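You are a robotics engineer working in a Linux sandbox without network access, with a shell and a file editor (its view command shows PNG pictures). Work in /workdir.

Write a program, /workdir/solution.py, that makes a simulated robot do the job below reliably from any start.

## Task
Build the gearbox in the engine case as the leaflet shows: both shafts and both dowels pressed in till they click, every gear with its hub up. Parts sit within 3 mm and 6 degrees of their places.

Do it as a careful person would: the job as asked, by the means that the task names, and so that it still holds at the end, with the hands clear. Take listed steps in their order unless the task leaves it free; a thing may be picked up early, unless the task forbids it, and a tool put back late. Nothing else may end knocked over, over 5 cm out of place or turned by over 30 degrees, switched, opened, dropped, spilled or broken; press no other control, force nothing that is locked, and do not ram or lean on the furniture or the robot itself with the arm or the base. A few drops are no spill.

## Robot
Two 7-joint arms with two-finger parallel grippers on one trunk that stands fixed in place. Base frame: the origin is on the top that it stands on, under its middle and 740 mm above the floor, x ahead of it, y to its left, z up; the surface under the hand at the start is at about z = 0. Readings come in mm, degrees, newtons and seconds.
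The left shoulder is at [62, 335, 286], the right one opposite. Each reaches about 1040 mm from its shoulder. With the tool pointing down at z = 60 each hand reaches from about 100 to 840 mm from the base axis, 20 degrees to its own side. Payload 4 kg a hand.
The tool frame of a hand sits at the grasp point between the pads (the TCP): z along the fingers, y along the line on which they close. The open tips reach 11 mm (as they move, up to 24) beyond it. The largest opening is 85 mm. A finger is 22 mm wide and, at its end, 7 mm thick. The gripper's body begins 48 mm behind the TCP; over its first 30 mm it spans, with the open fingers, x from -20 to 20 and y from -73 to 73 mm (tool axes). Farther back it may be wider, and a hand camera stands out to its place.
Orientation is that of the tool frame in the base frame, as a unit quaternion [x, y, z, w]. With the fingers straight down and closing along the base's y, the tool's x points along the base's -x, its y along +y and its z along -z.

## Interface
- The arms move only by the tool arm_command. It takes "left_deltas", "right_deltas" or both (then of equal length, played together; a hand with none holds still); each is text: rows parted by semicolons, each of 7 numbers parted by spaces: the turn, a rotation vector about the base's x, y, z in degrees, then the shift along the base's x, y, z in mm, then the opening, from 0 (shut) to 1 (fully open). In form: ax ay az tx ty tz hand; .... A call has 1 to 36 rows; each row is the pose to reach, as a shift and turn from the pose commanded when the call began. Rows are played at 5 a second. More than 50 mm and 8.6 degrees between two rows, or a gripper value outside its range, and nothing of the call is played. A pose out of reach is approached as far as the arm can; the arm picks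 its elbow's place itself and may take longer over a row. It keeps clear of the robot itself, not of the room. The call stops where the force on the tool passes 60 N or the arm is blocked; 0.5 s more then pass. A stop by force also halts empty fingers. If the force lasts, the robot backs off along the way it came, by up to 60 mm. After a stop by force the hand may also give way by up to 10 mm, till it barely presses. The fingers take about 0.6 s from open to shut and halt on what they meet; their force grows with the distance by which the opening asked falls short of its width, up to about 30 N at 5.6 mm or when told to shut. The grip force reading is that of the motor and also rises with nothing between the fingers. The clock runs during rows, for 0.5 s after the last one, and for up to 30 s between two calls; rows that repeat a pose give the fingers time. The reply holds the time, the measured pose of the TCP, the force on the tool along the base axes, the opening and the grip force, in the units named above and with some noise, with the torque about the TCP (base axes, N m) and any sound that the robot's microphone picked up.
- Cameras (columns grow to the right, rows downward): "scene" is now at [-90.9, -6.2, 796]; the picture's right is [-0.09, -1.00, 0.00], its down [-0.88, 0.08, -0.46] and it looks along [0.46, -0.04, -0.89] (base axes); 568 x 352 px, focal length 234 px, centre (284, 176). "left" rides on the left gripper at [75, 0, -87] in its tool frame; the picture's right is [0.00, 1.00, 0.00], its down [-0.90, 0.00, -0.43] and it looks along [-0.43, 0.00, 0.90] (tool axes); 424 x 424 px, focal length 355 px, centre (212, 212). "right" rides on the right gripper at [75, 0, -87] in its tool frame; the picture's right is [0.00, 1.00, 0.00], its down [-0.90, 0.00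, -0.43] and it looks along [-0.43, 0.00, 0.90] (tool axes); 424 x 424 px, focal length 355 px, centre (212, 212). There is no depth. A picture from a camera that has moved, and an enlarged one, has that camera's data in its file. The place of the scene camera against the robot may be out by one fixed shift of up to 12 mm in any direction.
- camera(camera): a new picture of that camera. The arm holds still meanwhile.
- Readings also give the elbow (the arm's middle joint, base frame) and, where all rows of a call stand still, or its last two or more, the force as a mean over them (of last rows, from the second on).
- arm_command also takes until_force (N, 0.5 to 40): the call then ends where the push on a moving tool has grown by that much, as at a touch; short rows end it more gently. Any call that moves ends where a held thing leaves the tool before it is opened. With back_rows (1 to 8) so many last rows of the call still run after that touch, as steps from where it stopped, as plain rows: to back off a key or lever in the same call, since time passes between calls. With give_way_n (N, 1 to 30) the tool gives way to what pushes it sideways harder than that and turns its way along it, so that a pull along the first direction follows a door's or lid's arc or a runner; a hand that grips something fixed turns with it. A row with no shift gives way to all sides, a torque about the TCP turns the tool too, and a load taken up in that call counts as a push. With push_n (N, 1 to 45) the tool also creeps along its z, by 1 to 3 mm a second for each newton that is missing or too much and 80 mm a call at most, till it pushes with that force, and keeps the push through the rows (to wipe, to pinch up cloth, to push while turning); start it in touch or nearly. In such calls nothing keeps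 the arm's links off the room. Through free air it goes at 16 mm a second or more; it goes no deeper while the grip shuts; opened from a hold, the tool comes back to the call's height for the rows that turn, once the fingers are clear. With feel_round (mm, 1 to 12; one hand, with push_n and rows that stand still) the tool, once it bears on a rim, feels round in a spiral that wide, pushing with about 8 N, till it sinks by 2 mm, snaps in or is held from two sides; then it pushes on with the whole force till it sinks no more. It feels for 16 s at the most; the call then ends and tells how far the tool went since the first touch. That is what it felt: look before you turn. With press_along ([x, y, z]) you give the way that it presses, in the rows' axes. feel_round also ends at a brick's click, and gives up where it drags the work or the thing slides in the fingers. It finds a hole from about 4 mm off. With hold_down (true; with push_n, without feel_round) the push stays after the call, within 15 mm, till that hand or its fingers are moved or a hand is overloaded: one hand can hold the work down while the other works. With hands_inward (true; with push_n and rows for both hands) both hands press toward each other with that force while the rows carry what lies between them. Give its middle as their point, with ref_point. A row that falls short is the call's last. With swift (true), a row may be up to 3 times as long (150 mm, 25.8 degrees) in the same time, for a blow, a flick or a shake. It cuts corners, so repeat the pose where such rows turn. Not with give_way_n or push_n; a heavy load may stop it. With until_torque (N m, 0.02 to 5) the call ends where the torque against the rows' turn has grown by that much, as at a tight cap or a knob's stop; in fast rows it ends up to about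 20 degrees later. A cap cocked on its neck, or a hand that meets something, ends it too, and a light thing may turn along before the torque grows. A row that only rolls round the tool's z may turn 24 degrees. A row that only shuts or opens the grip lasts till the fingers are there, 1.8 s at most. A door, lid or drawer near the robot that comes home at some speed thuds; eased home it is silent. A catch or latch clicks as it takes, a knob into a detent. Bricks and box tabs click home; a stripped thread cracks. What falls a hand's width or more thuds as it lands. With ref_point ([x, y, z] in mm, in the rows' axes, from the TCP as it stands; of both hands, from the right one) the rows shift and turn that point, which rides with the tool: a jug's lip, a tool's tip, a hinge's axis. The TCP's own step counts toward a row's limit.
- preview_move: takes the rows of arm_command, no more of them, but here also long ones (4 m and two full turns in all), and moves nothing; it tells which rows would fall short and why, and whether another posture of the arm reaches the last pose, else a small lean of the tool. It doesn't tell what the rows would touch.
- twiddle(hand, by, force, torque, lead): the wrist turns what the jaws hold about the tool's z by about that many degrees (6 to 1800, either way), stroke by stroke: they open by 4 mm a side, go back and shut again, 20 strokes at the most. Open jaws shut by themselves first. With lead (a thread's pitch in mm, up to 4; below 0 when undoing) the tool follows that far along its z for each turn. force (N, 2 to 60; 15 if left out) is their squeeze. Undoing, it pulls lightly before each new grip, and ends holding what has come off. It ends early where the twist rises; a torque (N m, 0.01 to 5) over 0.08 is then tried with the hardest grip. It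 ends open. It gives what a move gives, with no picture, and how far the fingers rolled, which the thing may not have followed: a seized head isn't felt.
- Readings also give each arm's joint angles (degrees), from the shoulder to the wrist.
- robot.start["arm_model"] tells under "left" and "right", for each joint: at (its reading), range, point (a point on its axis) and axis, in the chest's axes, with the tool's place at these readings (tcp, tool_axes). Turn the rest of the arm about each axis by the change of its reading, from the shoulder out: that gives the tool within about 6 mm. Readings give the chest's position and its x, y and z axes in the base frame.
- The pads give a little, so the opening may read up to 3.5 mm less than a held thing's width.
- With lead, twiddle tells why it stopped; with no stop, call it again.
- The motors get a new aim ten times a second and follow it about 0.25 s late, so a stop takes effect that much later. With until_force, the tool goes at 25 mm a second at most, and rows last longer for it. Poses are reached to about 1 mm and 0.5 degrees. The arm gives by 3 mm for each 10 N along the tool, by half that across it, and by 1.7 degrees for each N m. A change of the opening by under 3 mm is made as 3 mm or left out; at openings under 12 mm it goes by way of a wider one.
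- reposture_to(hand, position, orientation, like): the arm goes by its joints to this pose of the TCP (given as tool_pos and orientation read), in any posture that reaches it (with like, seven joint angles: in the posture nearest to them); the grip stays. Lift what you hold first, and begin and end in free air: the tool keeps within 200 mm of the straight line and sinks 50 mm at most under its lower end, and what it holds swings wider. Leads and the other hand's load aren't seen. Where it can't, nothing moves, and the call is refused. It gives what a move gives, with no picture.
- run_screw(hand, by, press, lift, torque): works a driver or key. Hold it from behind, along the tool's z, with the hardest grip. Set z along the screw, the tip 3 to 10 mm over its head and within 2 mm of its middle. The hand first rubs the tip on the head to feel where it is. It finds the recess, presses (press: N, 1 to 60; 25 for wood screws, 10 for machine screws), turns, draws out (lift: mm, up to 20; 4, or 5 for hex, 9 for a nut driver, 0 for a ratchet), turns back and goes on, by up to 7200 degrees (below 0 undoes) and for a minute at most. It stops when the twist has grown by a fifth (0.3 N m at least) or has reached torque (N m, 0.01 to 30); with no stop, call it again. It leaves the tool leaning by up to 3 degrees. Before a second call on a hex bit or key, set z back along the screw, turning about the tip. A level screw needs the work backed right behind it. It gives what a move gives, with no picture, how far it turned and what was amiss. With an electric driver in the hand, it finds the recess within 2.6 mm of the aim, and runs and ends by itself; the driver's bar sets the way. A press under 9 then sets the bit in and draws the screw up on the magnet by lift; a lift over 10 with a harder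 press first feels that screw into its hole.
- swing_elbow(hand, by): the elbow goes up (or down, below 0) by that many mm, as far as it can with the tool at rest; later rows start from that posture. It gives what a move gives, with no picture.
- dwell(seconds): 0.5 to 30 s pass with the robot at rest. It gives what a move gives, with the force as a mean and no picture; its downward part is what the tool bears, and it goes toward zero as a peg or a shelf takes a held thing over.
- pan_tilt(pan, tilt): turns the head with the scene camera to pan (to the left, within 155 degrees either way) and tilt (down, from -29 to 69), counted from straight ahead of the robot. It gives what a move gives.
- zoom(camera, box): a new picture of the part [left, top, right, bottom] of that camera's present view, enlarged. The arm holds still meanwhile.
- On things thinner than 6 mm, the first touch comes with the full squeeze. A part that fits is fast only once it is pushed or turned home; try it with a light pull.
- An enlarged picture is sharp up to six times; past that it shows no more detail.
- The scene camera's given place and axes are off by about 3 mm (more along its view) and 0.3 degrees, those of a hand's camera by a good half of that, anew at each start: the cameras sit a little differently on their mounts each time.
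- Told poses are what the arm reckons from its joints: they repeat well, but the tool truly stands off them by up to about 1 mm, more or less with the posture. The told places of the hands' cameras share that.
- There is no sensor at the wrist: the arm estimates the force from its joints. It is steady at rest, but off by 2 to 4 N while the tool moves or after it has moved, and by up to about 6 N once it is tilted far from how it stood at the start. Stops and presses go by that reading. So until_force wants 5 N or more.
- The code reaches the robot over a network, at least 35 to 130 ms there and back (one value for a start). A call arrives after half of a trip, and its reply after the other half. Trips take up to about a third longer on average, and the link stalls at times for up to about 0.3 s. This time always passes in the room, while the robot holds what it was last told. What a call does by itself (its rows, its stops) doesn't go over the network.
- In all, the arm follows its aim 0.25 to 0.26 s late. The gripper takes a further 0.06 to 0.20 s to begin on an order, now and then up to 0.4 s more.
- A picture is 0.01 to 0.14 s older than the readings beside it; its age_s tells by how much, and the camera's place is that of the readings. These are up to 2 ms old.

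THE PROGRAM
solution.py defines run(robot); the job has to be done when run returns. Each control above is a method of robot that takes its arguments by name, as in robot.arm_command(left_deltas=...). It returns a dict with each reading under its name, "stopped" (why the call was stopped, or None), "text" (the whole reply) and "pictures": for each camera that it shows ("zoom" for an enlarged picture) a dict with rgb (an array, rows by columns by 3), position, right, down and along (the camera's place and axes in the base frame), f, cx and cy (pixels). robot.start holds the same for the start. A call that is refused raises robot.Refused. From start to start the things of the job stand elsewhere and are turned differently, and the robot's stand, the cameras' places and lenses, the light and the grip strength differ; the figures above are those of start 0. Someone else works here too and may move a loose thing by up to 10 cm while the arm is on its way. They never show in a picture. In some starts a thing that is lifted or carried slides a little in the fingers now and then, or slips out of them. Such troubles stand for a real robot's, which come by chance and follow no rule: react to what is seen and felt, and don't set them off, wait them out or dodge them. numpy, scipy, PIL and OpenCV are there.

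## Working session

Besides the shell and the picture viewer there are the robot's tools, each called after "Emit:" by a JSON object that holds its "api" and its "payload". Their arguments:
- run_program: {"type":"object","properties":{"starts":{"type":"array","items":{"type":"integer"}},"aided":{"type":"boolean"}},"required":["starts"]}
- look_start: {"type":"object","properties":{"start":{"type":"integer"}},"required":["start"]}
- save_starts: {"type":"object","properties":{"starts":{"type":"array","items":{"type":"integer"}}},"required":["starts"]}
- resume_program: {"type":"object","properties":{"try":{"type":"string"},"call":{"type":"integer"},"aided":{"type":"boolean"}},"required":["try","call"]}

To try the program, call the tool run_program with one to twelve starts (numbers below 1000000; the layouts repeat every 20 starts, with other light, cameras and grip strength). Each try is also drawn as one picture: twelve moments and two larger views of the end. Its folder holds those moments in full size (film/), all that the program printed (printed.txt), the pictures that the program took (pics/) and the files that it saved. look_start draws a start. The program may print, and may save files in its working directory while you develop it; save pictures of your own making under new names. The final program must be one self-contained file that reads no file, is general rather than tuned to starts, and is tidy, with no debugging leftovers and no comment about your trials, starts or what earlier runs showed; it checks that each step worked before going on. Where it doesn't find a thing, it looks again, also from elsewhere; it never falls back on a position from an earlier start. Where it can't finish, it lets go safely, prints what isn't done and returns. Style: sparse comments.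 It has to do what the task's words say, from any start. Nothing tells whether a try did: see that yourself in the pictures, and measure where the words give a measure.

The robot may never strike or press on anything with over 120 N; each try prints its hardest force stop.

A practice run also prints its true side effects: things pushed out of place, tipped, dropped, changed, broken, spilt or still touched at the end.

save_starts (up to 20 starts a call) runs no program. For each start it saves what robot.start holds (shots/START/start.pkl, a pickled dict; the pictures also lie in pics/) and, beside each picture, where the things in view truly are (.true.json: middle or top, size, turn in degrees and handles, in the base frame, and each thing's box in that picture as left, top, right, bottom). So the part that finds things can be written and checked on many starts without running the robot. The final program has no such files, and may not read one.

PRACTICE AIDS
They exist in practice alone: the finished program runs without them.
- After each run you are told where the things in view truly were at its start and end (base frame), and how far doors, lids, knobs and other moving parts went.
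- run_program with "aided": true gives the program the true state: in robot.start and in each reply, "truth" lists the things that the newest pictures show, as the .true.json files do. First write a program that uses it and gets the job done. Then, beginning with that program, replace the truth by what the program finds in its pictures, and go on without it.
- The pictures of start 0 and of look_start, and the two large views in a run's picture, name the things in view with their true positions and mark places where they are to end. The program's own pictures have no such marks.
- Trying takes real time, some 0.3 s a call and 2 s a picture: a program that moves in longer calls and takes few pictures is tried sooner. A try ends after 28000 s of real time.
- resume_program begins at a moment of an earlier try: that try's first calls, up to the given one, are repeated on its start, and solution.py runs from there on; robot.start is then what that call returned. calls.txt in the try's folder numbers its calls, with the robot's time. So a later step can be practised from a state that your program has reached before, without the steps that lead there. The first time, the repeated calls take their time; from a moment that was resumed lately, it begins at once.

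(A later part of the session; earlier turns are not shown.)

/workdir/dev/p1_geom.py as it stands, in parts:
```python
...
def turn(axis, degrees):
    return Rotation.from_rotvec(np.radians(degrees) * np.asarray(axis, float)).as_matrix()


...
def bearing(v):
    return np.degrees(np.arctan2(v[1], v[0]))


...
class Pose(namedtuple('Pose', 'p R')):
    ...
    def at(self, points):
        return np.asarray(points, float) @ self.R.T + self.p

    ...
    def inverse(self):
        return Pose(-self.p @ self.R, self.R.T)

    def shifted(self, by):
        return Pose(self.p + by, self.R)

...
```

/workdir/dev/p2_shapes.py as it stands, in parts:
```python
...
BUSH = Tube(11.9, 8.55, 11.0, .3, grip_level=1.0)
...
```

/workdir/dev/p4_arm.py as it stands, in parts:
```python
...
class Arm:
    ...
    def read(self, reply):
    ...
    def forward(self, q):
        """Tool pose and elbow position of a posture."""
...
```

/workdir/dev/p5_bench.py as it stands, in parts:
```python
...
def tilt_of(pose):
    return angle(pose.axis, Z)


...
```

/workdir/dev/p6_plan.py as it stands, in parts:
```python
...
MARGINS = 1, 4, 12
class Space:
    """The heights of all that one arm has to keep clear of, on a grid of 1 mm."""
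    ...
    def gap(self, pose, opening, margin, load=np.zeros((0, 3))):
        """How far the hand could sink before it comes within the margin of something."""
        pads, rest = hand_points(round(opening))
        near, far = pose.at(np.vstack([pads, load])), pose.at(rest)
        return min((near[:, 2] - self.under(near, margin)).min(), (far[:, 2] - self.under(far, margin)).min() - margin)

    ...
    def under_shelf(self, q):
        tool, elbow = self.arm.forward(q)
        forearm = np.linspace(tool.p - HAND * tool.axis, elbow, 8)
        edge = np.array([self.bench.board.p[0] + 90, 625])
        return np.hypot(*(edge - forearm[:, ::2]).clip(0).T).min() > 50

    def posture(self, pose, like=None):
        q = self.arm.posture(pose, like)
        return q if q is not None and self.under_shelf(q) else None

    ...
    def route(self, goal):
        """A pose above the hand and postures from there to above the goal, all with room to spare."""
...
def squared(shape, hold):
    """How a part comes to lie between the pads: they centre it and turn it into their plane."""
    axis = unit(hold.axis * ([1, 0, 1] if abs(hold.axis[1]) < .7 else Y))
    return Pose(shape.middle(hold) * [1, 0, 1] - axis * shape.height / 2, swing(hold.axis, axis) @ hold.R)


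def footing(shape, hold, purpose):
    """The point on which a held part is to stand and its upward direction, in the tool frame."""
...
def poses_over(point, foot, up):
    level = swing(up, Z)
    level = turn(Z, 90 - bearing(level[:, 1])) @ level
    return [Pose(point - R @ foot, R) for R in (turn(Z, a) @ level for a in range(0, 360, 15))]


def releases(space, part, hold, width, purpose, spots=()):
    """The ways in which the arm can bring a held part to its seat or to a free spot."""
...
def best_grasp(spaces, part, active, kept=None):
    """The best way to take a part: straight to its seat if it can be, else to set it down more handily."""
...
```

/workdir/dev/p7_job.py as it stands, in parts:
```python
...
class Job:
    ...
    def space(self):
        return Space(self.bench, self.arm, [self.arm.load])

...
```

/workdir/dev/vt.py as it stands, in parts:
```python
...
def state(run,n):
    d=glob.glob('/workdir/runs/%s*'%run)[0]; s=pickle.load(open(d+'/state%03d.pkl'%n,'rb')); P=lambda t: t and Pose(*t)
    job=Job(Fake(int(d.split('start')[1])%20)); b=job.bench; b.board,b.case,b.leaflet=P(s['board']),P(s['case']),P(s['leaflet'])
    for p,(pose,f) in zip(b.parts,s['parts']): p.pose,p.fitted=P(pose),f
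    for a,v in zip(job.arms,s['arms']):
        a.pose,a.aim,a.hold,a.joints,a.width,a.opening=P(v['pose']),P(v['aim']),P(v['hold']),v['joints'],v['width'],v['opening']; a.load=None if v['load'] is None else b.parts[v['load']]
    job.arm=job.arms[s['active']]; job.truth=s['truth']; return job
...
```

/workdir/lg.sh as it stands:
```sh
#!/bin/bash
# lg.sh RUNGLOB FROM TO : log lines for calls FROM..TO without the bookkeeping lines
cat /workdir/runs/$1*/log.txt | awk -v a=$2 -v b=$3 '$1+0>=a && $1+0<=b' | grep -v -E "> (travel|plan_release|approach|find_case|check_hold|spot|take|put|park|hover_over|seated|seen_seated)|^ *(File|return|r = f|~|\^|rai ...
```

```bash
cd /workdir; ./lg.sh 022_start19 235 296 190
```

```text
235 418.5 . rep r [ 342.3 -125.2 171.2] az9 t0.8 F [-0.5 -0.1 -2.3] w 36.0 
236 421.4 . rep r [ 406.5 -164.3 169.9] az-41 t0.3 F [-0.2 -0.7 0.2] w 36.0 
237 422.8 . arm r [ 406.2 -164.4 81.5] az-41 t0.3 F [ 0.5 -0.3 0.9] w 43.9 
238 422.8 ~ find 0.89 [ 406.7 -163.8 15.6] moved [ 0.5 0.8 -1.6] tilt 87.8
238 422.8 ~ refine 0.88 [ 407.2 -164.2 17. ] moved [ 0. -0. 0.] tilt 90.0
238 422.8 = True TRUE [407.0, -164.0, 17.0] t90 err [ 0.2 -0.2 0. ]
239 426.9 . arm r [ 406.9 -164.5 81.5] az-41 t0.3 F [1.2 0.7 0. ] w 24.1 
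239 426.9 = grasp 6.4 right [ 407.2 -164.2 37.5] w 10 open 24
240 428.1 . arm r [ 406.6 -164.3 57.7] az-41 t0.3 F [-0.5 -0.5 -2.9] w 24.1 
241 428.1 ~ polish 0.89 [ 406.9 -164.2 17. ] moved [-0.4 0. -0. ] tilt 90.0
242 430.2 . arm r {'uf': 8} [ 407. -164.2 37.5] az-41 t0.3 F [-0.6 -0.4 0.9] w 24.1 
243 431.6 . arm r [ 406.8 -164.3 37.3] az-41 t0.3 F [-0.7 -0.2 0.9] w 9.9 
244 433.5 . arm r [ 407.1 -164.6 77.3] az-41 t0.3 F [-1.1 -0.5 -2.1] w 9.9 
244 433.5 = lay 1.5 [340.4 179.4 37.3] open 22
245 437.2 . rep r [340.4 179.2 71.4] az-45 t0.3 F [-1.8 1.2 -1.1] w 9.9 
246 438.2 . arm r [340.2 179.4 72.6] az-45 t0.4 F [-2.1 1.7 0.1] w 9.9 
247 438.2 ~ polish 0.76 [ 0.1 0.3 18.8] moved [-0. 0.3 -1.5] tilt 89.8
247 438.2 = None TRUE [340.0, 180.0, 53.0] t91 err [-0.1 -0.8 0.8]
247 438.2 = lay 2.7 [340.6 179.6 37. ] open 22
248 440.5 . arm r [340.5 179.8 44.8] az-45 t0.4 F [-0.4 -0.2 -1.6] w 9.9 
249 442.1 . arm r {'uf': 6} [340.6 179.8 36.9] az-45 t0.4 F [-1.2 -0.9 -1.6] w 9.9 
250 443.4 . arm r [340.6 179.8 36.9] az-45 t0.4 F [-1. -1. -1.5] w 22.1 
251 444.6 . arm r [340.5 179.4 72.3] az-45 t0.4 F [-1.6 0.5 -1. ] w 21.4 
252 447.8 . arm r [329.6 190.1 228. ] az-45 t0.1 F [-0.5 -0.4 -1.6] w 43.6 
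253 447.8 ~ find 0.83 [340.1 180.1 17.4] moved [-0.2 0.5 -0.7] tilt 88.9
253 447.8 ~ refine 0.84 [340.1 180.2 17. ] moved [ 0. -0. 0.] tilt 90.0
253 447.8 = True TRUE [340.0, 181.0, 17.0] t90 err [ 0.1 -0.8 0. ]
254 452.9 . rep r [361.5 158.8 81.8] az-45 t45.2 F [ 0.3 -1.7 1.3] w 43.6 
255 454.2 . arm r [361.2 158.9 81.7] az-45 t45.2 F [ 0.3 -1.6 1.4] w 23.8 
255 454.2 = grasp 8.6 right [351.1 169. 38.1] w 10 open 24
256 455.4 . arm r [360.9 158.9 52. ] az-45 t45.3 F [ 0.1 -1.7 1.3] w 23.8 
257 455.4 ~ polish 0.88 [340.7 179.4 17. ] moved [ 0.6 -0.7 0. ] tilt 90.0
258 457.3 . arm r {'uf': 8} [351.3 168.5 37.8] az-45 t45.2 F [ 0. -3.8 3.1] w 23.8 
259 458.7 . arm r [351.5 168.4 37.7] az-45 t45.2 F [ 0.3 -3.8 3. ] w 9.9 
260 460.5 . arm r [351.6 168.3 78.2] az-45 t45.2 F [ 1.9 -1.9 1.7] w 9.9 
260 460.5 = stand 1.5 [325.7 164.8 38.5] open 22
261 462.3 . arm r [351.9 168.4 130.1] az-45 t45.2 F [ 0.4 -2.8 2.4] w 9.9 
262 465.6 . rep r [330.3 188.8 62.2] az-5 t26.5 F [-1.6 -0.2 -0.7] w 9.9 
263 469.8 . rep r [326. 164.5 120.1] az45 t44.8 F [-1.8 -2. -1.8] w 9.9 
264 471.0 . arm r [325.3 164.8 73.6] az45 t44.7 F [-2.7 0.3 -2.9] w 9.9 
265 471.0 ~ polish 0.99 [ 3.8 -0. 25.2] moved [ 0. -0. -0.3] tilt 44.8
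265 471.0 = None TRUE [340.0, 180.0, 57.0] t1 err [-0.2 -0.8 1.3]
265 471.0 = stand 1.5 [325.9 164.9 38.2] open 22
266 472.9 . arm r [325.4 165. 46.2] az45 t44.7 F [-3.2 -1.2 -2.3] w 9.9 
267 474.5 . arm r {'uf': 6} [325.7 165.5 39.8] az45 t44.9 F [-2.8 -1. 0.1] w 9.9 
268 475.7 . arm r [325.7 164.3 38.6] az45 t44.9 F [-2.6 -1.1 -2.1] w 22.1 
269 477.0 . arm r [325.7 165.2 73.3] az45 t45.0 F [-2. 0.3 -2.8] w 22.1 
270 478.4 . arm r [325.9 165.3 100.3] az45 t44.9 F [-4.3 -0.3 -2.3] w 43.9 
271 481.6 . rep r [278.1 246.1 71.2] az44 t25.8 F [-1.5 -0.9 -1.6] w 43.9 
272 484.6 . rep r [340.7 179.7 100.3] az30 t0.1 F [-0.4 -1. -2.2] w 43.9 
273 485.7 . arm r [340.3 180. 94.3] az30 t0.1 F [-0.3 -0.5 -0.7] w 43.9 
274 485.7 ~ find 0.91 [340.8 180.5 23.3] moved [ 0.6 0.5 -1.3] tilt 0.4
274 485.7 ~ refine 0.91 [340.7 180.4 23. ] moved [-0. -0. 0.] tilt 0.0
274 485.7 = True TRUE [340.0, 181.0, 23.0] t0 err [ 0.7 -0.6 0. ]
275 487.4 . arm r [340.4 180.3 93.4] az30 t0.1 F [-0.2 -0.6 -0.2] w 24.1 
275 487.4 = grasp 3.3 right [340.7 180.4 50.6] w 10 open 24
276 488.6 . arm r [340.4 180.6 70.1] az30 t0.1 F [-1.9 -0.9 1. ] w 24.1 
277 488.6 ~ polish 0.92 [340.5 180.5 23. ] moved [-0.2 0.1 0. ] tilt 0.0
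278 490.5 . arm r {'uf': 8} [340.4 180.1 50.1] az30 t0.1 F [-1.5 1.7 -1.8] w 24.1 
279 491.9 . arm r [340.6 180.1 50.5] az30 t0.1 F [-1.6 1.6 -1.3] w 9.6 
280 493.8 . arm r [340.5 180.5 90.5] az30 t0.1 F [ 0. 1.1 -1.7] w 9.6 
280 493.8 = fit 0.0 [241.1 46.6 68.5] open 22
281 495.9 . arm r [241.6 46.1 111.6] az60 t0.2 F [-3. -1. 0.7] w 9.6 
282 495.9 ~ refine 0.90 [275.4 -61.9 27. ] moved [ 0. -0.5 0.1] tilt 0.1
283 495.9 ~ polish 0.73 [ 0.2 -0. 27.2] moved [-0. -0. -0.3] tilt 179.9
283 495.9 = None TRUE [241.0, 46.0, 84.0] t0 err [0.7 0.2 0.4]
283 495.9 = fit 0.0 [241.1 46.1 68.2] open 22
283 495.9 > press_in first dowel
284 497.8 . arm r [240.8 45.8 80.2] az60 t0.2 F [-1.4 0. -1.2] w 9.6 
285 500.8 . arm r {'uf': 8} [240.9 46.8 69.3] az60 t0.3 F [-0.4 -0.3 0.5] w 9.6 ['row 10 : FORCE']
286 503.0 . arm r {'uf': 30} [241.3 47.7 65.6] az60 t0.0 F [-1.3 -2.7 13.5] w 9.6 
287 503.9 . arm r [241.1 47.4 64.4] az60 t0.0 F [ 0.2 1.7 -3.4] w 9.6 ['heard: snap']
288 505.1 . arm r [241.3 46.4 66. ] az60 t0.0 F [-1.1 -0.5 1.1] w 22.1 
289 506.6 . arm r [241.1 46.1 122.6] az60 t0.0 F [-0.6 -1.4 -0.3] w 22.1 
289 506.6 > press_home first dowel
290 507.6 . arm r [241.1 45.7 101.2] az60 t0.0 F [ 0.1 -0.8 -1. ] w 21.4 
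291 508.8 . arm r [241.2 46.2 101.5] az60 t0.0 F [-0.4 0.2 -0.8] w 0.0 
292 513.5 . arm r {'uf': 38} [241.6 46.3 75.1] az60 t0.1 F [-3.7 -7. 25.7] w 0.0 
293 514.7 . arm r [241. 45.9 101.5] az60 t0.0 F [-2.5 -0.3 -0.6] w 0.0 
293 514.7 TROUBLE the first dowel did not click
293 514.7 > recover first dowel
294 516.0 . arm r [241. 46. 101.5] az60 t0.0 F [-2.6 -0.2 -0.8] w 9.9 
295 516.0 ~ polish 0.67 [240.9 46.3 38.9] moved [-0.2 0.1 -2.1] tilt 4.6
295 516.0 = True TRUE [241.0, 47.0, 41.0] t0 err [ 0.1 -0.8 0.1]
295 516.0 > press_home first dowel
296 517.2 . arm r [241. 46. 101.5] az60 t0.0 F [-2.4 -0.4 -0.8] w 9.9 
```

```bash
cd /workdir; awk '$1>=41 && $1<=43' runs/022_start17/log.txt | cut -c1-700 | head; grep -h "feel_round" runs/0[12]*/log.txt | cut -c1-420 | head -20; ls runs/022_start17 | head -50
```

```text
 41  72.8     . arm r {'until_force': 8} [325.3  38.2 124.2] az120 t3.2 F [-2.3 -0.2 -0.9] w 16.7 ['stopped in row 6 (right hand): FORCE']
 42  89.9     . arm r {'push_n': 10, 'feel_round': 2.5, 'press_along': [0, 0, -1]} [324.9  40.7 121.8] az119 t3.4 F [-2.6 -1.1  7.9] w 16.7 ['the right tool went since the first touch: [-0.8, 2.1, -2.5]']
 43  91.6     . arm r  [325.   40.  150.7] az120 t3.2 F [-2.3 -0.1 -0.1] w 16.7 
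 43  91.6     TROUBLE the right arm did not arrive: None
 43  91.6   > recover black main shaft
 43  91.6    > survey 
 43  91.6     > park 
 43  91.6      > travel 
 37  79.5     . arm r {'push_n': 10, 'feel_round': 2.5, 'press_along': [0, 0, -1]} [323.3 -57.8  89.4] az118 t3.4 F [1.3 2.6 0.2] w 16.7 ['the right tool went since the first touch: [-0.9, 2.6, -13.5]', 'stopped in row 10 (right hand): it sank and bears again, or is held from two sides']
 73 142.2     . arm r {'push_n': 10, 'feel_round': 2.5, 'press_along': [0, 0, -1]} [ 330.5 -102.4  104.4] az60 t1.3 F [0.2 4.7 6.2] w 16.7 ['the right tool went since the first touch: [1.9, -2.6, -1.2]']
281 479.8     . arm r {'push_n': 10, 'feel_round': 2.5, 'press_along': [0, 0, -1]} [312.3 141.4  58.8] az-15 t46.7 F [-0.1  1.4  1.6] w 9.9 ['the right tool went since the first touch: [0.6, 1.0, -7.7]', 'stopped in row 10 (right hand): it sank and bears again, or is held from two sides']
 42  89.9     . arm r {'push_n': 10, 'feel_round': 2.5, 'press_along': [0, 0, -1]} [324.9  40.7 121.8] az119 t3.4 F [-2.6 -1.1  7.9] w 16.7 ['the right tool went since the first touch: [-0.8, 2.1, -2.5]']
calls.txt
film
film.png
fits.pkl
log.txt
mosaic019.pkl
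o024_find_case.jpg
o025_find_case.jpg
o027_spot.jpg
o030_take.jpg
o035_find_case.jpg
o036_check_hold.jpg
o038_find_case.jpg
o039_check_hold.jpg
pics
printed.txt
solution.py
state043.pkl
state044.pkl
state045.pkl
```

```bash
cd /workdir; grep -n "bush" runs/022_start13/log.txt | head -5; ./lg.sh 022_start13 205 262 150
```

```text
32: 24  45.4      bronze bush (array([ 299.3, -424.8,    5.9]), 2)
423:210 345.5  > install bronze bush
424:210 345.5   > take bronze bush
425:210 345.5    > approach bronze bush
434:215 357.5     > spot bronze bush
205 338.0 ~ polish 0.74 [-0.2 0. 15.5] moved [-0.3 0. 0.6] tilt 179.7
205 338.0 = None TRUE [326.0, -61.0, 153.0] t0 err [-0.3 -0.3 -0.4]
205 338.0 = fit 0.0 [326.3 -61.8 106.4] open 54
205 338.0 > slide_on large black gear
206 339.3 . arm l [326. -61.6 159.1] az270 t0.1 F [ 0.5 0.3 -3.3] w 42.0 
207 342.6 . arm l {'uf': 8} [326. -62.2 107. ] az270 t0.1 F [-2.9 1.1 2.1] w 42.0 
208 343.9 . arm l [326.6 -61.7 106.5] az-90 t0.1 F [-0.2 -0.3 1.4] w 53.6 
209 345.5 . arm l [326.3 -61.7 167.7] az-90 t0.1 F [-1. 1.3 -3. ] w 53.6 
210 345.5 ~ polish 0.83 [325.9 -61.6 91.1] moved [-0.3 -0.1 0.2] tilt 0.4
210 345.5 = True TRUE [325.0, -62.0, 92.0] t0 err [ 1.2 0.5 -1.1]
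210 345.5 > install bronze bush
211 349.6 . rep l [388.6 338.3 258.7] az-35 t0.5 F [-0.2 -0.1 -1.5] w 53.6 
212 352.7 . rep l [150.1 474.8 280.2] az20 t0.2 F [ 0.9 1.6 -1.2] w 53.6 
213 353.6 . arm l [150.1 474.8 280. ] az20 t0.1 F [ 0.8 1.5 -1.2] w 53.6 
214 356.3 . rep r [ 303.9 -425.1 70.7] az-0 t10.0 F [ 0.7 -0.3 0. ] w 49.6 
215 357.5 . arm r [ 303.9 -425. 70.6] az-0 t9.9 F [ 0.4 -0.5 0. ] w 58.0 
216 357.5 ~ find 0.97 [ 297.5 -424.5 5.6] moved [-1.8 0.4 -0.3] tilt 2.3
216 357.5 ~ refine 0.96 [ 297.5 -424.5 5.5] moved [ 0.1 -0. 0. ] tilt 0.0
216 357.5 = True TRUE [297.0, -424.0, 6.0] t0 err [ 0.5 -0.5 -0.5]
217 359.4 . arm r [ 301.8 -424.4 70.6] az-0 t9.9 F [ 0.1 -0.4 -1.5] w 38.0 
217 359.4 = grasp 8.1 right [ 298.7 -424.5 26.7] w 24 open 38
218 360.6 . arm r [ 302.3 -424.8 46.3] az-0 t10.0 F [ 0.3 0. -0.9] w 37.6 
219 360.6 ~ polish 0.95 [ 297.4 -424.6 5.5] moved [-0.1 -0.1 0. ] tilt 0.0
220 362.2 . arm r {'uf': 8} [ 298.7 -424.7 26.4] az-0 t10.0 F [ 0.2 0.8 -1.6] w 37.6 
221 363.6 . arm r [ 298.7 -424.7 26.4] az-0 t10.0 F [ 0.2 0.8 -1.6] w 23.2 
222 365.3 . arm r [ 298.7 -424.2 66.4] az-0 t9.9 F [ 0.5 -0.1 -1.4] w 23.2 
222 365.3 = stand 1.5 [311. 199.2 38.4] open 35
223 366.7 . arm r [ 298.5 -424.1 80.1] az-0 t10.0 F [ 0.5 -0.1 -2.1] w 23.2 
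224 369.2 . rep r [ 465.5 -165.1 75.1] az-1 t7.8 F [ 0.4 -1.3 -1.2] w 23.2 
225 371.8 . rep r [310.1 199.7 73.1] az0 t9.9 F [ 0.1 -0.4 -1.3] w 23.2 
226 372.8 . arm r [310.7 199.7 73.6] az0 t9.8 F [ 0.1 -0.3 -1.2] w 23.2 
227 372.8 ~ polish 0.89 [ 1.1 -0. 22.1] moved [-1.3 -0. 1.4] tilt 172.7
227 372.8 = None TRUE [308.0, 200.0, 53.0] t0 err [ 0.1 -0.3 -1.4]
227 372.8 = stand 0.0 [311.5 199.2 39.6] open 35
228 374.5 . arm r [311.6 199.5 47.4] az0 t7.5 F [ 0.1 -0.5 -2.5] w 23.2 
229 376.1 . arm r {'uf': 6} [312. 198.9 39.3] az0 t7.5 F [-0.4 0.4 -2. ] w 23.2 
230 377.2 . arm r [311.9 198.7 39.7] az0 t7.5 F [-0.3 -0.5 -1.8] w 35.5 
231 378.3 . arm r [311.5 198.8 74.4] az0 t7.5 F [-0.8 -0.3 -0.1] w 35.5 
232 380.5 . arm r [310.1 199.1 80.2] az-0 t0.2 F [ 1.1 -0.2 -0.9] w 57.6 
233 380.5 ~ find 0.93 [311.4 199. 18.8] moved [1.2 0.2 1.6] tilt 2.5
233 380.5 ~ refine 0.88 [310.9 199. 17.5] moved [ 0.1 -0. 0. ] tilt 0.0
233 380.5 = True TRUE [310.0, 199.0, 18.0] t0 err [ 0.9 -0. -0.5]
234 383.1 . arm r [311.3 198.8 81.4] az-0 t0.2 F [ 0.7 0.1 -0.1] w 37.6 
234 383.1 = grasp 4.9 right [310.9 199. 37.2] w 24 open 38
235 384.2 . arm r [310.3 199. 57.1] az-0 t0.2 F [-0.7 -0.4 -1.6] w 37.6 
236 384.2 ~ polish 0.86 [310.9 198.7 17.5] moved [-0.1 -0.3 0. ] tilt 0.0
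237 385.9 . arm r {'uf': 8} [310.5 198.3 36.4] az-0 t0.1 F [-0.5 -0.9 -1.1] w 37.6 
238 387.2 . arm r [310.5 198.4 36.6] az-0 t0.2 F [-0.5 -0.9 -1. ] w 23.2 
239 388.9 . arm r [310.3 198.7 76.7] az-0 t0.2 F [-0.2 0. -1.7] w 23.2 
239 388.9 = stand 1.6 [309.4 199.2 36.6] open 35
240 390.4 . arm r [309.2 198.8 71.5] az-0 t0.1 F [-0.3 -0.4 0. ] w 23.2 
241 390.4 ~ polish 0.94 [ 0.1 0. 19.5] moved [-0.2 0. 0.4] tilt 177.5
241 390.4 = None TRUE [309.0, 199.0, 52.0] t0 err [ 0.3 -0.3 0. ]
241 390.4 = stand 1.6 [308.9 199.2 37.1] open 35
242 392.2 . arm r [309.2 199.2 44.6] az-0 t2.6 F [-0.1 -0.2 -0.7] w 23.2 
243 393.8 . arm r {'uf': 6} [309.3 199.2 37. ] az-0 t2.6 F [ 0.1 0.4 -0.6] w 23.2 
244 394.9 . arm r [309.3 199.2 37. ] az-0 t2.6 F [ 0.2 0.3 -0.5] w 35.5 
245 396.1 . arm r [308.9 199. 72. ] az-0 t2.6 F [-0.1 -0.7 0. ] w 35.5 
246 398.1 . arm r [310.6 198.9 80.6] az-0 t0.1 F [-0.2 0.5 -0.7] w 57.6 
247 398.1 ~ find 0.93 [311.1 199.2 18.9] moved [0.9 0.1 1.4] tilt 2.5
247 398.1 ~ refine 0.88 [310.6 199.2 17.5] moved [ 0.1 -0. 0. ] tilt 0.0
247 398.1 = True TRUE [309.0, 199.0, 18.0] t0 err [ 1.6 0.2 -0.5]
248 400.8 . arm r [310.5 199. 80.7] az-0 t0.1 F [-0.3 0.5 -0.7] w 37.6 
248 400.8 = grasp 4.9 right [310.6 199.2 37.2] w 24 open 38
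249 401.9 . arm r [310.1 199.3 56.9] az-0 t0.1 F [ 0.1 0.6 -0.7] w 37.6 
250 401.9 ~ polish 0.85 [310.6 199.3 17.5] moved [0. 0.1 0. ] tilt 0.0
251 403.6 . arm r {'uf': 8} [310.3 199.3 37. ] az-0 t0.2 F [-0.5 0.6 0. ] w 37.6 
252 404.7 . arm r [310.3 199.4 36.8] az-0 t0.1 F [-0.8 0.1 0. ] w 23.2 
253 406.5 . arm r [310.2 199.3 77.3] az-0 t0.1 F [-0.1 -0.4 -2.3] w 23.2 
253 406.5 = stand 1.5 [309.5 199.2 36.8] open 35
254 407.9 . arm r [309.2 199.2 71.1] az-0 t0.1 F [ 0.9 0.3 -1. ] w 23.2 
255 407.9 ~ polish 0.94 [-0.1 0. 19.8] moved [-0.4 0. 0.6] tilt 177.6
255 407.9 = None TRUE [308.0, 199.0, 52.0] t0 err [ 1.1 0.2 -0.7]
255 407.9 = stand 1.5 [309.1 199.2 37.3] open 35
256 409.6 . arm r [309.1 199.4 45.2] az-0 t2.3 F [-0.6 0.6 -0.6] w 23.2 
257 411.1 . arm r {'uf': 6} [309.2 199.5 37.3] az-0 t2.3 F [-0.3 -0.5 -0.2] w 23.2 
258 412.3 . arm r [309.2 199.4 37.3] az-0 t2.3 F [-0.5 -0.8 -0.8] w 35.5 
259 413.4 . arm r [308.7 199.4 72.4] az-0 t2.3 F [-0.6 -0.4 -2.4] w 35.5 
260 415.5 . arm r [309.3 199.4 80.5] az-0 t0.2 F [ 0.3 -0.7 -0.1] w 57.6 
261 415.5 ~ find 0.93 [310.8 199.2 18.5] moved [ 0.9 -0.3 1. ] tilt 2.6
261 415.5 ~ refine 0.88 [310.4 199.2 17.5] moved [ 0.1 -0. 0. ] tilt 0.0
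261 415.5 = True TRUE [309.0, 199.0, 18.0] t0 err [ 1.4 0.2 -0.5]
262 418.1 . arm r [310.1 199.3 80.5] az-0 t0.2 F [ 0.2 -1.3 -0.8] w 37.6 
262 418.1 = grasp 4.9 right [310.4 199.2 37.2] w 24 open 38
```

```bash
cd /workdir; ls runs/022_start13/*.pkl; cat > /tmp/c1.py <<'E'
exec(open('/workdir/dev/vt.py').read())
n=int(sorted(glob.glob('/workdir/runs/022_start13/state*.pkl'))[0][-7:-4])
job=state('022_start13',n); b=job.bench; part=b.parts[9]
print(b.board.p,b.case.p,bearing(b.case.R[:,0]),part.pose, b.case.at(part.seat.p))
for arm in job.arms:
    sp=Space(b,arm,[part])
    hold=Pose(np.array([0,0,25.]),turn(X,180))
    foot,up=footing(BUSH,hold,'fit')
    for pose in poses_over(b.case.at(part.seat.p),foot,up):
        hi=pose.shifted(Z*50)
        print(arm.side, round(bearing(pose.R[:,0])), arm.posture(hi) is not None, sp.posture(hi) is not None, [round(sp.gap(pose,w,1),1) for w in (23.8,30,36)], arm.posture(pose) is not None)
E
python3 /tmp/c1.py
```

```text
runs/022_start13/fits.pkl
runs/022_start13/mosaic019.pkl
runs/022_start13/state385.pkl
[350.88 -40.64   0.  ] [326.26 -61.49  12.89] -90.32998243506036 Pose(p=array([309.76, 199.2 ,  11.96]), R=array([[ 1.  ,  0.01, -0.  ],
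       [-0.01,  1.  ,  0.  ],
       [ 0.  , -0.  ,  1.  ]])) [ 325.94 -103.22   98.88]
left 180 True True [np.float64(0.8), np.float64(1.3), np.float64(-19.1)] True
left -165 True True [np.float64(0.8), np.float64(-14.0), np.float64(-19.1)] True
left -150 True True [np.float64(0.8), np.float64(-14.0), np.float64(-19.1)] True
left -135 True True [np.float64(-29.2), np.float64(1.3), np.float64(1.9)] True
left -120 True True [np.float64(-29.2), np.float64(1.3), np.float64(1.9)] True
left -105 True True [np.float64(0.8), np.float64(1.3), np.float64(1.9)] True
left -90 True True [np.float64(0.8), np.float64(1.3), np.float64(1.9)] True
left -75 True True [np.float64(0.8), np.float64(1.3), np.float64(1.9)] True
left -60 True True [np.float64(-29.2), np.float64(1.3), np.float64(1.9)] True
left -45 True True [np.float64(-29.2), np.float64(1.3), np.float64(1.9)] True
left -30 True True [np.float64(0.8), np.float64(-14.0), np.float64(-19.1)] True
left -15 True True [np.float64(0.8), np.float64(-14.0), np.float64(-19.1)] True
left 0 True True [np.float64(0.8), np.float64(1.3), np.float64(-19.1)] True
left 15 True True [np.float64(0.8), np.float64(-14.0), np.float64(-19.1)] True
left 30 True True [np.float64(0.8), np.float64(-14.0), np.float64(-19.1)] True
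left 45 True True [np.float64(-29.2), np.float64(1.3), np.float64(1.9)] True
left 60 True True [np.float64(-29.2), np.float64(1.3), np.float64(1.9)] True
left 75 True True [np.float64(0.8), np.float64(1.3), np.float64(1.9)] True
left 90 True True [np.float64(0.8), np.float64(1.3), np.float64(1.9)] True
left 105 False False [np.float64(0.8), np.float64(1.3), np.float64(1.9)] False
left 120 False False [np.float64(-29.2), np.float64(1.3), np.float64(1.9)] False
left 135 False False [np.float64(-29.2), np.float64(1.3), np.float64(1.9)] False
left 150 True True [np.float64(0.8), np.float64(-14.0), np.float64(-19.1)] True
left 165 True True [np.float64(0.8), np.float64(-14.0), np.float64(-19.1)] True
right 180 True True [np.float64(0.8), np.float64(1.3), np.float64(-19.1)] True
right -165 True True [np.float64(0.8), np.float64(-14.0), np.float64(-19.1)] True
right -150 False False [np.float64(0.8), np.float64(-14.0), np.float64(-19.1)] False
right -135 False False [np.float64(-29.2), np.float64(1.3), np.float64(1.9)] False
right -120 False False [np.float64(-29.2), np.float64(1.3), np.float64(1.9)] False
right -105 True True [np.float64(0.8), np.float64(1.3), np.float64(1.9)] True
right -90 True True [np.float64(0.8), np.float64(1.3), np.float64(1.9)] True
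right -75 True True [np.float64(0.8), np.float64(1.3), np.float64(1.9)] True
right -60 True True [np.float64(-29.2), np.float64(1.3), np.float64(1.9)] True
right -45 True True [np.float64(-29.2), np.float64(1.3), np.float64(1.9)] True
right -30 True True [np.float64(0.8), np.float64(-14.0), np.float64(-19.1)] True
right -15 True True [np.float64(0.8), np.float64(-14.0), np.float64(-19.1)] True
right 0 True True [np.float64(0.8), np.float64(1.3), np.float64(-19.1)] True
right 15 True True [np.float64(0.8), np.float64(-14.0), np.float64(-19.1)] True
right 30 True True [np.float64(0.8), np.float64(-14.0), np.float64(-19.1)] True
right 45 True True [np.float64(-29.2), np.float64(1.3), np.float64(1.9)] True
right 60 True True [np.float64(-29.2), np.float64(1.3), np.float64(1.9)] True
right 75 True True [np.float64(0.8), np.float64(1.3), np.float64(1.9)] True
right 90 True True [np.float64(0.8), np.float64(1.3), np.float64(1.9)] True
right 105 True True [np.float64(0.8), np.float64(1.3), np.float64(1.9)] True
right 120 True True [np.float64(-29.2), np.float64(1.3), np.float64(1.9)] True
right 135 True True [np.float64(-29.2), np.float64(1.3), np.float64(1.9)] True
right 150 True True [np.float64(0.8), np.float64(-14.0), np.float64(-19.1)] True
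right 165 True True [np.float64(0.8), np.float64(-14.0), np.float64(-19.1)] True
```

```bash
cd /workdir; cat > /tmp/c1.py <<'E'
exec(open('/workdir/dev/vt.py').read())
job=state('022_start13',385); b=job.bench; part=b.parts[9]
print([(p.name,p.fitted,p.pose and p.pose.p) for p in b.parts])
sp=[Space(b,a,[part]) for a in job.arms]
g=best_grasp(sp,part,job.arm); print(g)
hold=squared(BUSH,g.pose.inverse()@part.pose); print(hold, footing(BUSH,hold,'fit'))
for s in sp: print([(round(r.cost,1),round(bearing(r.pose.R[:,0]))) for r in releases(s,part,hold,23.8,'fit')])
E
python3 /tmp/c1.py; ./lg.sh 022_start13 378 400 150; tail -3 runs/022_start13/log.txt
```

```text
[('black main shaft', True, None), ('silver countershaft', True, None), ('largest silver gear', True, None), ('large silver gear', True, None), ('small black gear', True, None), ('small silver gear', True, None), ('middle black gear', True, None), ('smallest silver gear', True, None), ('large black gear', True, None), ('bronze bush', False, array([309.76, 199.2 ,  11.96])), ('first dowel', False, array([470.01, 107.91,  18.02])), ('second dowel', False, array([396.12, 108.75,  17.55]))]
Grasp(cost=np.float64(4.929075702926545), arm=<__main__.Arm object at 0x7fe637c29590>, pose=Pose(p=array([309.76, 199.2 ,  37.13]), R=array([[ 1.,  0.,  0.],
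       [ 0., -1.,  0.],
       [ 0.,  0., -1.]])), width=23.8, opening=37.8)
Pose(p=array([ 0.  ,  0.  , 25.17]), R=array([[ 1.  ,  0.01, -0.  ],
       [ 0.01, -1.  ,  0.  ],
       [-0.  , -0.  , -1.  ]])) (array([ 0.  ,  0.  , 25.17]), array([-0.,  0., -1.]))
[(6.5, 180), (1.5, -105), (1.5, -90), (1.5, -75), (6.5, 0), (1.5, 75), (np.float64(2.3), 90)]
[(6.5, 180), (np.float64(2.0), -105), (1.5, -90), (1.5, -75), (6.5, 0), (1.5, 75), (1.5, 90), (1.5, 105)]
378 562.5 . arm r [309.9 198.5 36.4] az0 t0.3 F [-1.6 0.1 -0.1] w 23.2 
379 564.2 . arm r [310.5 198.2 76.2] az0 t0.3 F [ 0. -1.5 -1.4] w 23.2 
379 564.2 = stand 1.8 [309.3 199.2 36.7] open 35
380 565.6 . arm r [308.9 198.5 71. ] az0 t0.3 F [ 0.8 0.1 -0.7] w 23.2 
381 565.6 ~ polish 0.94 [-0. 0. 19.5] moved [-0.5 0. 0.6] tilt 177.4
381 565.6 = None TRUE [308.0, 198.0, 52.0] t0 err [ 0.9 0.4 -0.5]
381 565.6 = stand 1.7 [309. 199.2 37.1] open 35
382 567.2 . arm r [309.2 198.6 44.9] az0 t2.6 F [-0.9 -0.7 -2.1] w 23.2 
383 568.7 . arm r {'uf': 6} [308.9 199.3 36.9] az0 t2.6 F [-0.8 -0.4 -0.6] w 23.2 
384 569.9 . arm r [309. 199.3 35.8] az0 t2.6 F [-0.8 -0.4 -2. ] w 35.5 
385 571.0 . arm r [308.4 198.7 71.3] az0 t2.8 F [ 0.4 0. -0.3] w 35.5 
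385 571.0 TROUBLE the bronze bush does not go on
384 569.9    . arm r  [309.  199.3  35.8] az0 t2.6 F [-0.8 -0.4 -2. ] w 35.5 
385 571.0    . arm r  [308.4 198.7  71.3] az0 t2.8 F [ 0.4  0.  -0.3] w 35.5 
385 571.0   TROUBLE the bronze bush does not go on
```

```bash
cd /workdir; ./lg.sh 022_start11 200 230 150; cat > /tmp/c2.py <<'E'
exec(open('/workdir/dev/vt.py').read())
job=state('022_start11',211); b=job.bench; part=b.parts[9]
print(b.board.p,b.leaflet.p,part.pose)
sp=[Space(b,a,[part]) for a in job.arms]
g=best_grasp(sp,part,job.arm); print(g, tilt_of(g.pose), bearing(g.pose.R[:,0]))
hover=g.pose.shifted(-20*g.pose.axis).shifted(Z*25)
s=sp[1]; job.arm.opening=g.opening+20
for dz in range(0,260,20):
    p=hover.shifted(Z*dz); print(dz,p.p,s.posture(p) is not None,[round(s.gap(p,g.opening+20,m)) for m in MARGINS],[round(s.gap(p,g.opening,m)) for m in MARGINS])
E
python3 /tmp/c2.py
```

```text
200 328.4 . arm r [144.1 12.3 71.8] az2 t3.8 F [-0.5 0.2 -3.4] w 42.0 
200 328.4 = fit 0.0 [275. -59.9 109.3] open 54
201 330.1 . arm r [144.3 12.6 180.4] az2 t3.8 F [-1.3 0.4 -2.1] w 42.0 
202 333.6 . rep r [210.3 -19.6 176.4] az47 t10.1 F [-1.7 0.2 -1.8] w 42.0 
203 336.6 . rep r [275.1 -60.2 179.7] az90 t20.2 F [-1.3 0.5 -2.6] w 42.0 
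204 337.6 . arm r [275.1 -59.8 170.3] az90 t20.2 F [ 0.5 0.4 -0.2] w 42.0 
205 337.6 ~ refine 0.79 [275.3 -62.4 27. ] moved [ 0.2 -0.4 -0.1] tilt 0.1
206 337.6 ~ polish 0.71 [ 3.6 -0. 17.3] moved [-0.4 -0. 0.5] tilt 160.0
206 337.6 = None TRUE [275.0, -62.0, 153.0] t0 err [ 0.1 -0.4 -0.2]
206 337.6 = fit 0.0 [275.1 -59.8 109.5] open 54
206 337.6 > slide_on large black gear
207 339.1 . arm r [275.3 -59.5 162.5] az90 t20.2 F [ 0.9 -0.1 -1.2] w 42.0 
208 342.5 . arm r {'uf': 8} [275.1 -60.1 109.3] az90 t20.2 F [-0.6 -0.5 0.7] w 42.0 
209 343.7 . arm r [275.1 -60.2 109.3] az90 t20.2 F [-0.8 -0.9 1. ] w 54.4 
210 345.2 . arm r [275.1 -59.6 171. ] az90 t19.9 F [-0.4 -0.8 -2.5] w 54.4 
211 345.2 ~ polish 0.83 [274.9 -62.1 91.8] moved [-0.2 0.2 -0.3] tilt 0.2
211 345.2 = True TRUE [275.0, -62.0, 92.0] t0 err [ 0.2 -0.3 0. ]
211 345.2 > install bronze bush
211 345.2 TROUBLE no free way for the right arm
211 345.2 > recover bronze bush
212 349.6 . arm r [275. -59.6 170.7] az90 t20.0 F [-0.3 -0.7 -2.7] w 64.4 
212 349.6 > survey 
213 353.0 . rep r [ 321.9 -353.9 249.9] az34 t10.4 F [-0.3 1.4 -0.4] w 64.4 
214 356.2 . rep r [ 149.8 -474.9 279.8] az-20 t0.1 F [ 1.4 -0.6 -1.7] w 64.4 
215 357.2 . arm r [ 150.1 -475.1 279.8] az-20 t0.1 F [ 1.5 -0.8 -1.5] w 64.4 
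222 358.2 bronze bush (array([ 438.1, -319.5, 11.5]), 37)
222 358.2 first dowel (array([ 380.8, -191.8, 17.1]), 89)
222 358.2 second dowel (array([276.1, 100.3, 17.7]), 94)
222 358.2 case [274.8 -63.4 14. ] scene [ -3. -2.3 -11.4] lens [array([ 72.8, -0.3, -83.2]), array([ 75. , 3.3, -86.3])]
222 358.2 TROUBLE no free way for the right arm
222 358.2 > recover bronze bush
223 365.8 . arm r [ 150.1 -475.1 279.8] az-20 t0.1 F [ 1.5 -0.9 -1.6] w 74.4 
223 365.8 > survey 
230 366.8 bronze bush (array([ 438.1, -319.5, 11.5]), 37)
230 366.8 first dowel (array([ 380.8, -191.8, 17.1]), 89)
230 366.8 second dowel (array([276.1, 100.3, 17.7]), 94)
230 366.8 case [274.8 -63.4 14. ] scene [ -3. -2.3 -11.4] lens [array([ 72.8, -0.3, -83.2]), array([ 75. , 3.3, -86.3])]
230 366.8 TROUBLE no free way for the right arm
230 366.8 Traceback (most recent call last):
[299.21 -41.38   0.  ] [481.44 -40.88   0.05] Pose(p=array([ 434.79, -319.61,    7.11]), R=array([[ 0.8 , -0.02,  0.6 ],
       [ 0.01,  1.  ,  0.02],
       [-0.6 , -0.01,  0.8 ]]))
Grasp(cost=np.float64(7.88351709038836), arm=<__main__.Arm object at 0x7f7deefb56d0>, pose=Pose(p=array([ 449.82, -319.13,   27.29]), R=array([[ 0.8 ,  0.03, -0.6 ],
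       [ 0.03, -1.  , -0.02],
       [-0.6 , -0.  , -0.8 ]])), width=23.8, opening=37.8) 143.32498290608964 1.8377475197714046
0 [ 461.75 -318.74   68.33] True [43, 35, -12] [43, 35, -12]
20 [ 461.75 -318.74   88.33] True [63, 55, 8] [63, 55, 8]
40 [ 461.75 -318.74  108.33] True [83, 75, 28] [83, 75, 28]
60 [ 461.75 -318.74  128.33] True [103, 95, 48] [103, 95, 48]
80 [ 461.75 -318.74  148.33] True [123, 115, 68] [123, 115, 68]
100 [ 461.75 -318.74  168.33] True [143, 135, 88] [143, 135, 88]
120 [ 461.75 -318.74  188.33] True [163, 155, 108] [163, 155, 108]
140 [ 461.75 -318.74  208.33] True [183, 175, 128] [183, 175, 128]
160 [ 461.75 -318.74  228.33] True [203, 195, 148] [203, 195, 148]
180 [ 461.75 -318.74  248.33] False [223, 215, 168] [223, 215, 168]
200 [ 461.75 -318.74  268.33] False [243, 235, 188] [243, 235, 188]
220 [ 461.75 -318.74  288.33] False [263, 255, 208] [263, 255, 208]
240 [ 461.75 -318.74  308.33] False [283, 275, 228] [283, 275, 228]
```

```bash
cd /workdir; cat layouts.txt | cut -c1-260 | head -60
```

```text
== 0 [362.9, 101.7, 353.2] [376.6, -263.0, 308.1] [-5.1, 62.4] [18.0, 10.5, -23.1, 87.3, 4.1, 83.0, 138.8] [122.3, -33.2, 75.8, 104.9, 32.2, 85.0, 127.8] 233.9 354.9 354.9
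   black main shaft       [440, -230, 71] y -90.0 t 0
   bronze bush            [297, -425, 6] y 160.0 t 180
   gearbox leaflet        [625, -40, 133] y -90.0 t 0
   gearbox parts board    [350, -40, 15] y -90.0 t 0
   hollow dowel           [420, -115, 17] y -4.0 t 90
   hollow dowel           [500, 59, 5] y 135.0 t 90
   large black gear       [200, -289, 14] y -86.0 t 18
   large silver gear      [341, 234, 20] y -17.0 t 0
   largest silver gear    [201, 300, 15] y 144.0 t 15
   left engine case       [321, -40, 27] y -90.0 t 0
   middle black gear      [275, -330, 20] y -90.0 t 0
   silver countershaft    [440, -290, 71] y -90.0 t 0
   small black gear       [457, -138, 20] y -168.0 t 0
   small silver gear      [441, 57, 20] y 95.0 t 0
   smallest silver gear   [233, 156, 20] y 115.0 t 0
== 1 [359.3, 111.6, 359.3] [399.4, -227.4, 300.6] [-5.7, 61.4] [17.0, 9.1, -22.5, 87.7, 3.4, 83.8, 140.3] [-37.6, 20.0, -72.2, 98.3, 19.7, 76.1, 141.5] 211.8 354.9 354.9
   black main shaft       [440, -230, 71] y -90.0 t 0
   gearbox leaflet        [618, -31, 133] y -90.0 t 0
   gearbox parts board    [350, -40, 15] y -90.0 t 0
   hollow dowel           [424, -31, 18] y -73.0 t 84
   hollow dowel           [461, -137, 17] y 101.0 t 90
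   large black gear       [180, -84, 8] y 13.0 t 0
   large silver gear      [427, 305, 20] y 36.0 t 0
   largest silver gear    [223, 175, 20] y -73.0 t 0
   left engine case       [321, -40, 27] y -90.0 t 0
   middle black gear      [185, -326, 8] y -21.0 t 0
   silver countershaft    [440, -290, 71] y -90.0 t 0
   small black gear       [384, -223, 20] y -66.0 t 0
   small silver gear      [475, 84, 20] y -78.0 t 0
   smallest silver gear   [269, 288, 20] y -101.0 t 0
== 2 [477.5, 259.1, 259.2] [352.3, -130.7, 364.0] [21.2, 68.8] [-11.5, 21.0, -29.2, 92.7, 10.8, 69.1, 160.0] [9.8, 7.1, -27.9, 89.3, 3.3, 84.5, 142.3] 264.6 354.9 354.9
   black main shaft       [440, -130, 71] y -90.0 t 0
   bronze bush            [476, -248, 18] y -88.0 t 0
   gearbox leaflet        [616, 7, 133] y -91.0 t 0
   gearbox parts board    [350, 60, 15] y -90.0 t 0
   hollow dowel           [411, 203, 17] y 169.0 t 90
   large black gear       [180, -62, 8] y -147.0 t 0
   large silver gear      [296, 426, 15] y -55.0 t 18
   largest silver gear    [237, 308, 20] y 127.0 t 0
   left engine case       [321, 60, 27] y -90.0 t 0
   middle black gear      [196, -278, 8] y -45.0 t 0
   orange shop t-shirt    [407, 633, 44] y None t None
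   silver countershaft    [440, -190, 71] y -90.0 t 0
   small black gear       [475, 150, 20] y 147.0 t 0
   small silver gear      [457, 35, 20] y 3.0 t 0
   smallest silver gear   [197, 181, 8] y 133.0 t 0
== 3 [457.1, 44.7, 234.0] [457.1, -295.0, 261.7] [4.9, 68.8] [24.6, 29.1, -17.3, 83.0, 8.9, 69.2, 137.1] [-44.1, 41.8, -86.9, 96.2, 42.2, 83.3, 132.0] 271.4 354.9 354.9
   black main shaft       [390, -230, 71] y -90.0 t 0
   bronze bush            [271, -373, 18] y 36.0 t 0
   gearbox leaflet        [565, -91, 133] y -90.0 t 0
   gearbox parts board    [300, -40, 15] y -90.0 t 0
   hollow dowel           [364, 109, 17] y -90.0 t 90
   hollow dowel           [429, -157, 17] y -159.0 t 90
   large black gear       [150, -121, 14] y -84.0 t 18
   large silver gear      [405, 318, 17] y 160.0 t 23
   largest silver gear    [127, 121, 8] y 13.0 t 0
   left engine case       [271, -40, 27] y -90.0 t 0
   middle black gear      [205, -357, 20] y -38.0 t 0
   silver countershaft    [390, -290, 71] y -90.0 t 0
```

```bash
cd /workdir; cat > /tmp/c2.py <<'E'
exec(open('/workdir/dev/vt.py').read())
job=state('022_start11',222); b=job.bench; part=b.parts[9]
sp=[Space(b,a,[part]) for a in job.arms]
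g=best_grasp(sp,part,job.arm); print(g, tilt_of(g.pose), bearing(g.pose.R[:,0]))
hover=g.pose.shifted(-20*g.pose.axis).shifted(Z*25)
s=job.space(); arm=job.arm; job.arm.opening=g.opening+20
for floor in range(60,281,20):
    goal=hover.shifted(Z*max(floor-hover.p[2],0)); q=s.posture(goal)
    if q is None: print(floor,None); continue
    qs=np.linspace(arm.joints,q,12)
    print(floor,q,[int(s.under_shelf(k)) for k in qs],[round(s.gap(arm.forward(k)[0],58,4)) for k in qs])
try: print(s.route(hover))
except Trouble as e: print(e)
E
python3 /tmp/c2.py; grep -A12 "^222" runs/022_start11/log.txt | head -30 | cut -c1-150
```

```text
Grasp(cost=np.float64(8.106670547891344), arm=<__main__.Arm object at 0x7f2b22f25590>, pose=Pose(p=array([ 449.82, -319.13,   27.29]), R=array([[ 0.8 ,  0.03, -0.6 ],
       [ 0.03, -1.  , -0.02],
       [-0.6 , -0.  , -0.8 ]])), width=23.8, opening=37.8) 143.32498290608964 1.8377475197714046
60 [ 1.67 55.9   0.   74.84  0.1  85.94  0.13] [1, 1, 1, 1, 1, 1, 1, 1, 1, 1, 1, 1] [260, 261, 251, 179, 165, 162, 163, 171, 140, 112, 61, 35]
80 [ 1.67 54.84  0.   74.65  0.1  87.19  0.13] [1, 1, 1, 1, 1, 1, 1, 1, 0, 1, 1, 1] [260, 261, 252, 181, 170, 166, 168, 180, 148, 120, 72, 46]
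100 [ 1.67 53.08  0.   74.18  0.1  89.42  0.13] [1, 1, 1, 1, 1, 1, 1, 0, 0, 0, 1, 1] [260, 262, 254, 190, 177, 175, 180, 191, 160, 133, 89, 66]
120 [ 1.67 51.41  0.   73.52  0.1  91.74  0.14] [1, 1, 1, 1, 1, 1, 0, 0, 0, 0, 1, 1] [260, 263, 255, 198, 182, 181, 192, 202, 173, 148, 107, 86]
140 [ 1.67 49.83  0.   72.69  0.1  94.16  0.14] [1, 1, 1, 1, 1, 1, 0, 0, 0, 0, 1, 1] [260, 264, 264, 201, 190, 193, 201, 212, 186, 162, 124, 106]
160 [ 1.67 48.35  0.   71.66  0.1  96.67  0.15] [1, 1, 1, 1, 1, 1, 0, 0, 0, 0, 1, 1] [260, 265, 266, 205, 195, 202, 209, 224, 199, 177, 142, 126]
180 [ 1.67 46.96  0.   70.45  0.1  99.26  0.15] [1, 1, 1, 1, 1, 0, 0, 0, 0, 0, 0, 1] [260, 266, 269, 214, 204, 209, 221, 235, 212, 193, 160, 146]
200 [  1.67  45.69   0.    69.04   0.1  101.94   0.16] [1, 1, 1, 1, 1, 0, 0, 0, 0, 0, 0, 1] [260, 267, 271, 222, 212, 216, 230, 246, 225, 208, 177, 166]
220 [  1.67  44.53   0.    67.43   0.1  104.71   0.16] [1, 1, 1, 1, 1, 0, 0, 0, 0, 0, 0, 1] [260, 268, 273, 226, 218, 226, 239, 257, 238, 223, 195, 186]
240 None
260 None
280 None
(Pose(p=array([ 150., -475.,  280.]), R=array([[ 0.94, -0.34,  0.  ],
       [-0.34, -0.94,  0.  ],
       [ 0.  ,  0.  , -1.  ]])), [array([-55.4, -17.8,   2.2, 125.8,   0.7,  72. ,  37.3]), array([ 1.67, 55.9 ,  0.  , 74.84,  0.1 , 85.94,  0.13])])
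222 358.2        bronze bush (array([ 438.1, -319.5,   11.5]), 37)
222 358.2        first dowel (array([ 380.8, -191.8,   17.1]), 89)
222 358.2        second dowel (array([276.1, 100.3,  17.7]), 94)
222 358.2        case [274.8 -63.4  14. ] scene [ -3.   -2.3 -11.4] lens [array([ 72.8,  -0.3, -83.2]), array([ 75. ,   3.3, -86.3])]
222 358.2   > take bronze bush
222 358.2    > approach bronze bush
222 358.2     > travel 
222 358.2      TROUBLE no free way for the right arm
222 358.2   > recover bronze bush
223 365.8    . arm r  [ 150.1 -475.1  279.8] az-20 t0.1 F [ 1.5 -0.9 -1.6] w 74.4 
223 365.8    > survey 
223 365.8     > park 
230 366.8        bronze bush (array([ 438.1, -319.5,   11.5]), 37)
230 366.8        first dowel (array([ 380.8, -191.8,   17.1]), 89)
230 366.8        second dowel (array([276.1, 100.3,  17.7]), 94)
230 366.8        case [274.8 -63.4  14. ] scene [ -3.   -2.3 -11.4] lens [array([ 72.8,  -0.3, -83.2]), array([ 75. ,   3.3, -86.3])]
230 366.8   > take bronze bush
230 366.8    > approach bronze bush
230 366.8     > travel 
230 366.8      TROUBLE no free way for the right arm
230 366.8  Traceback (most recent call last):
```

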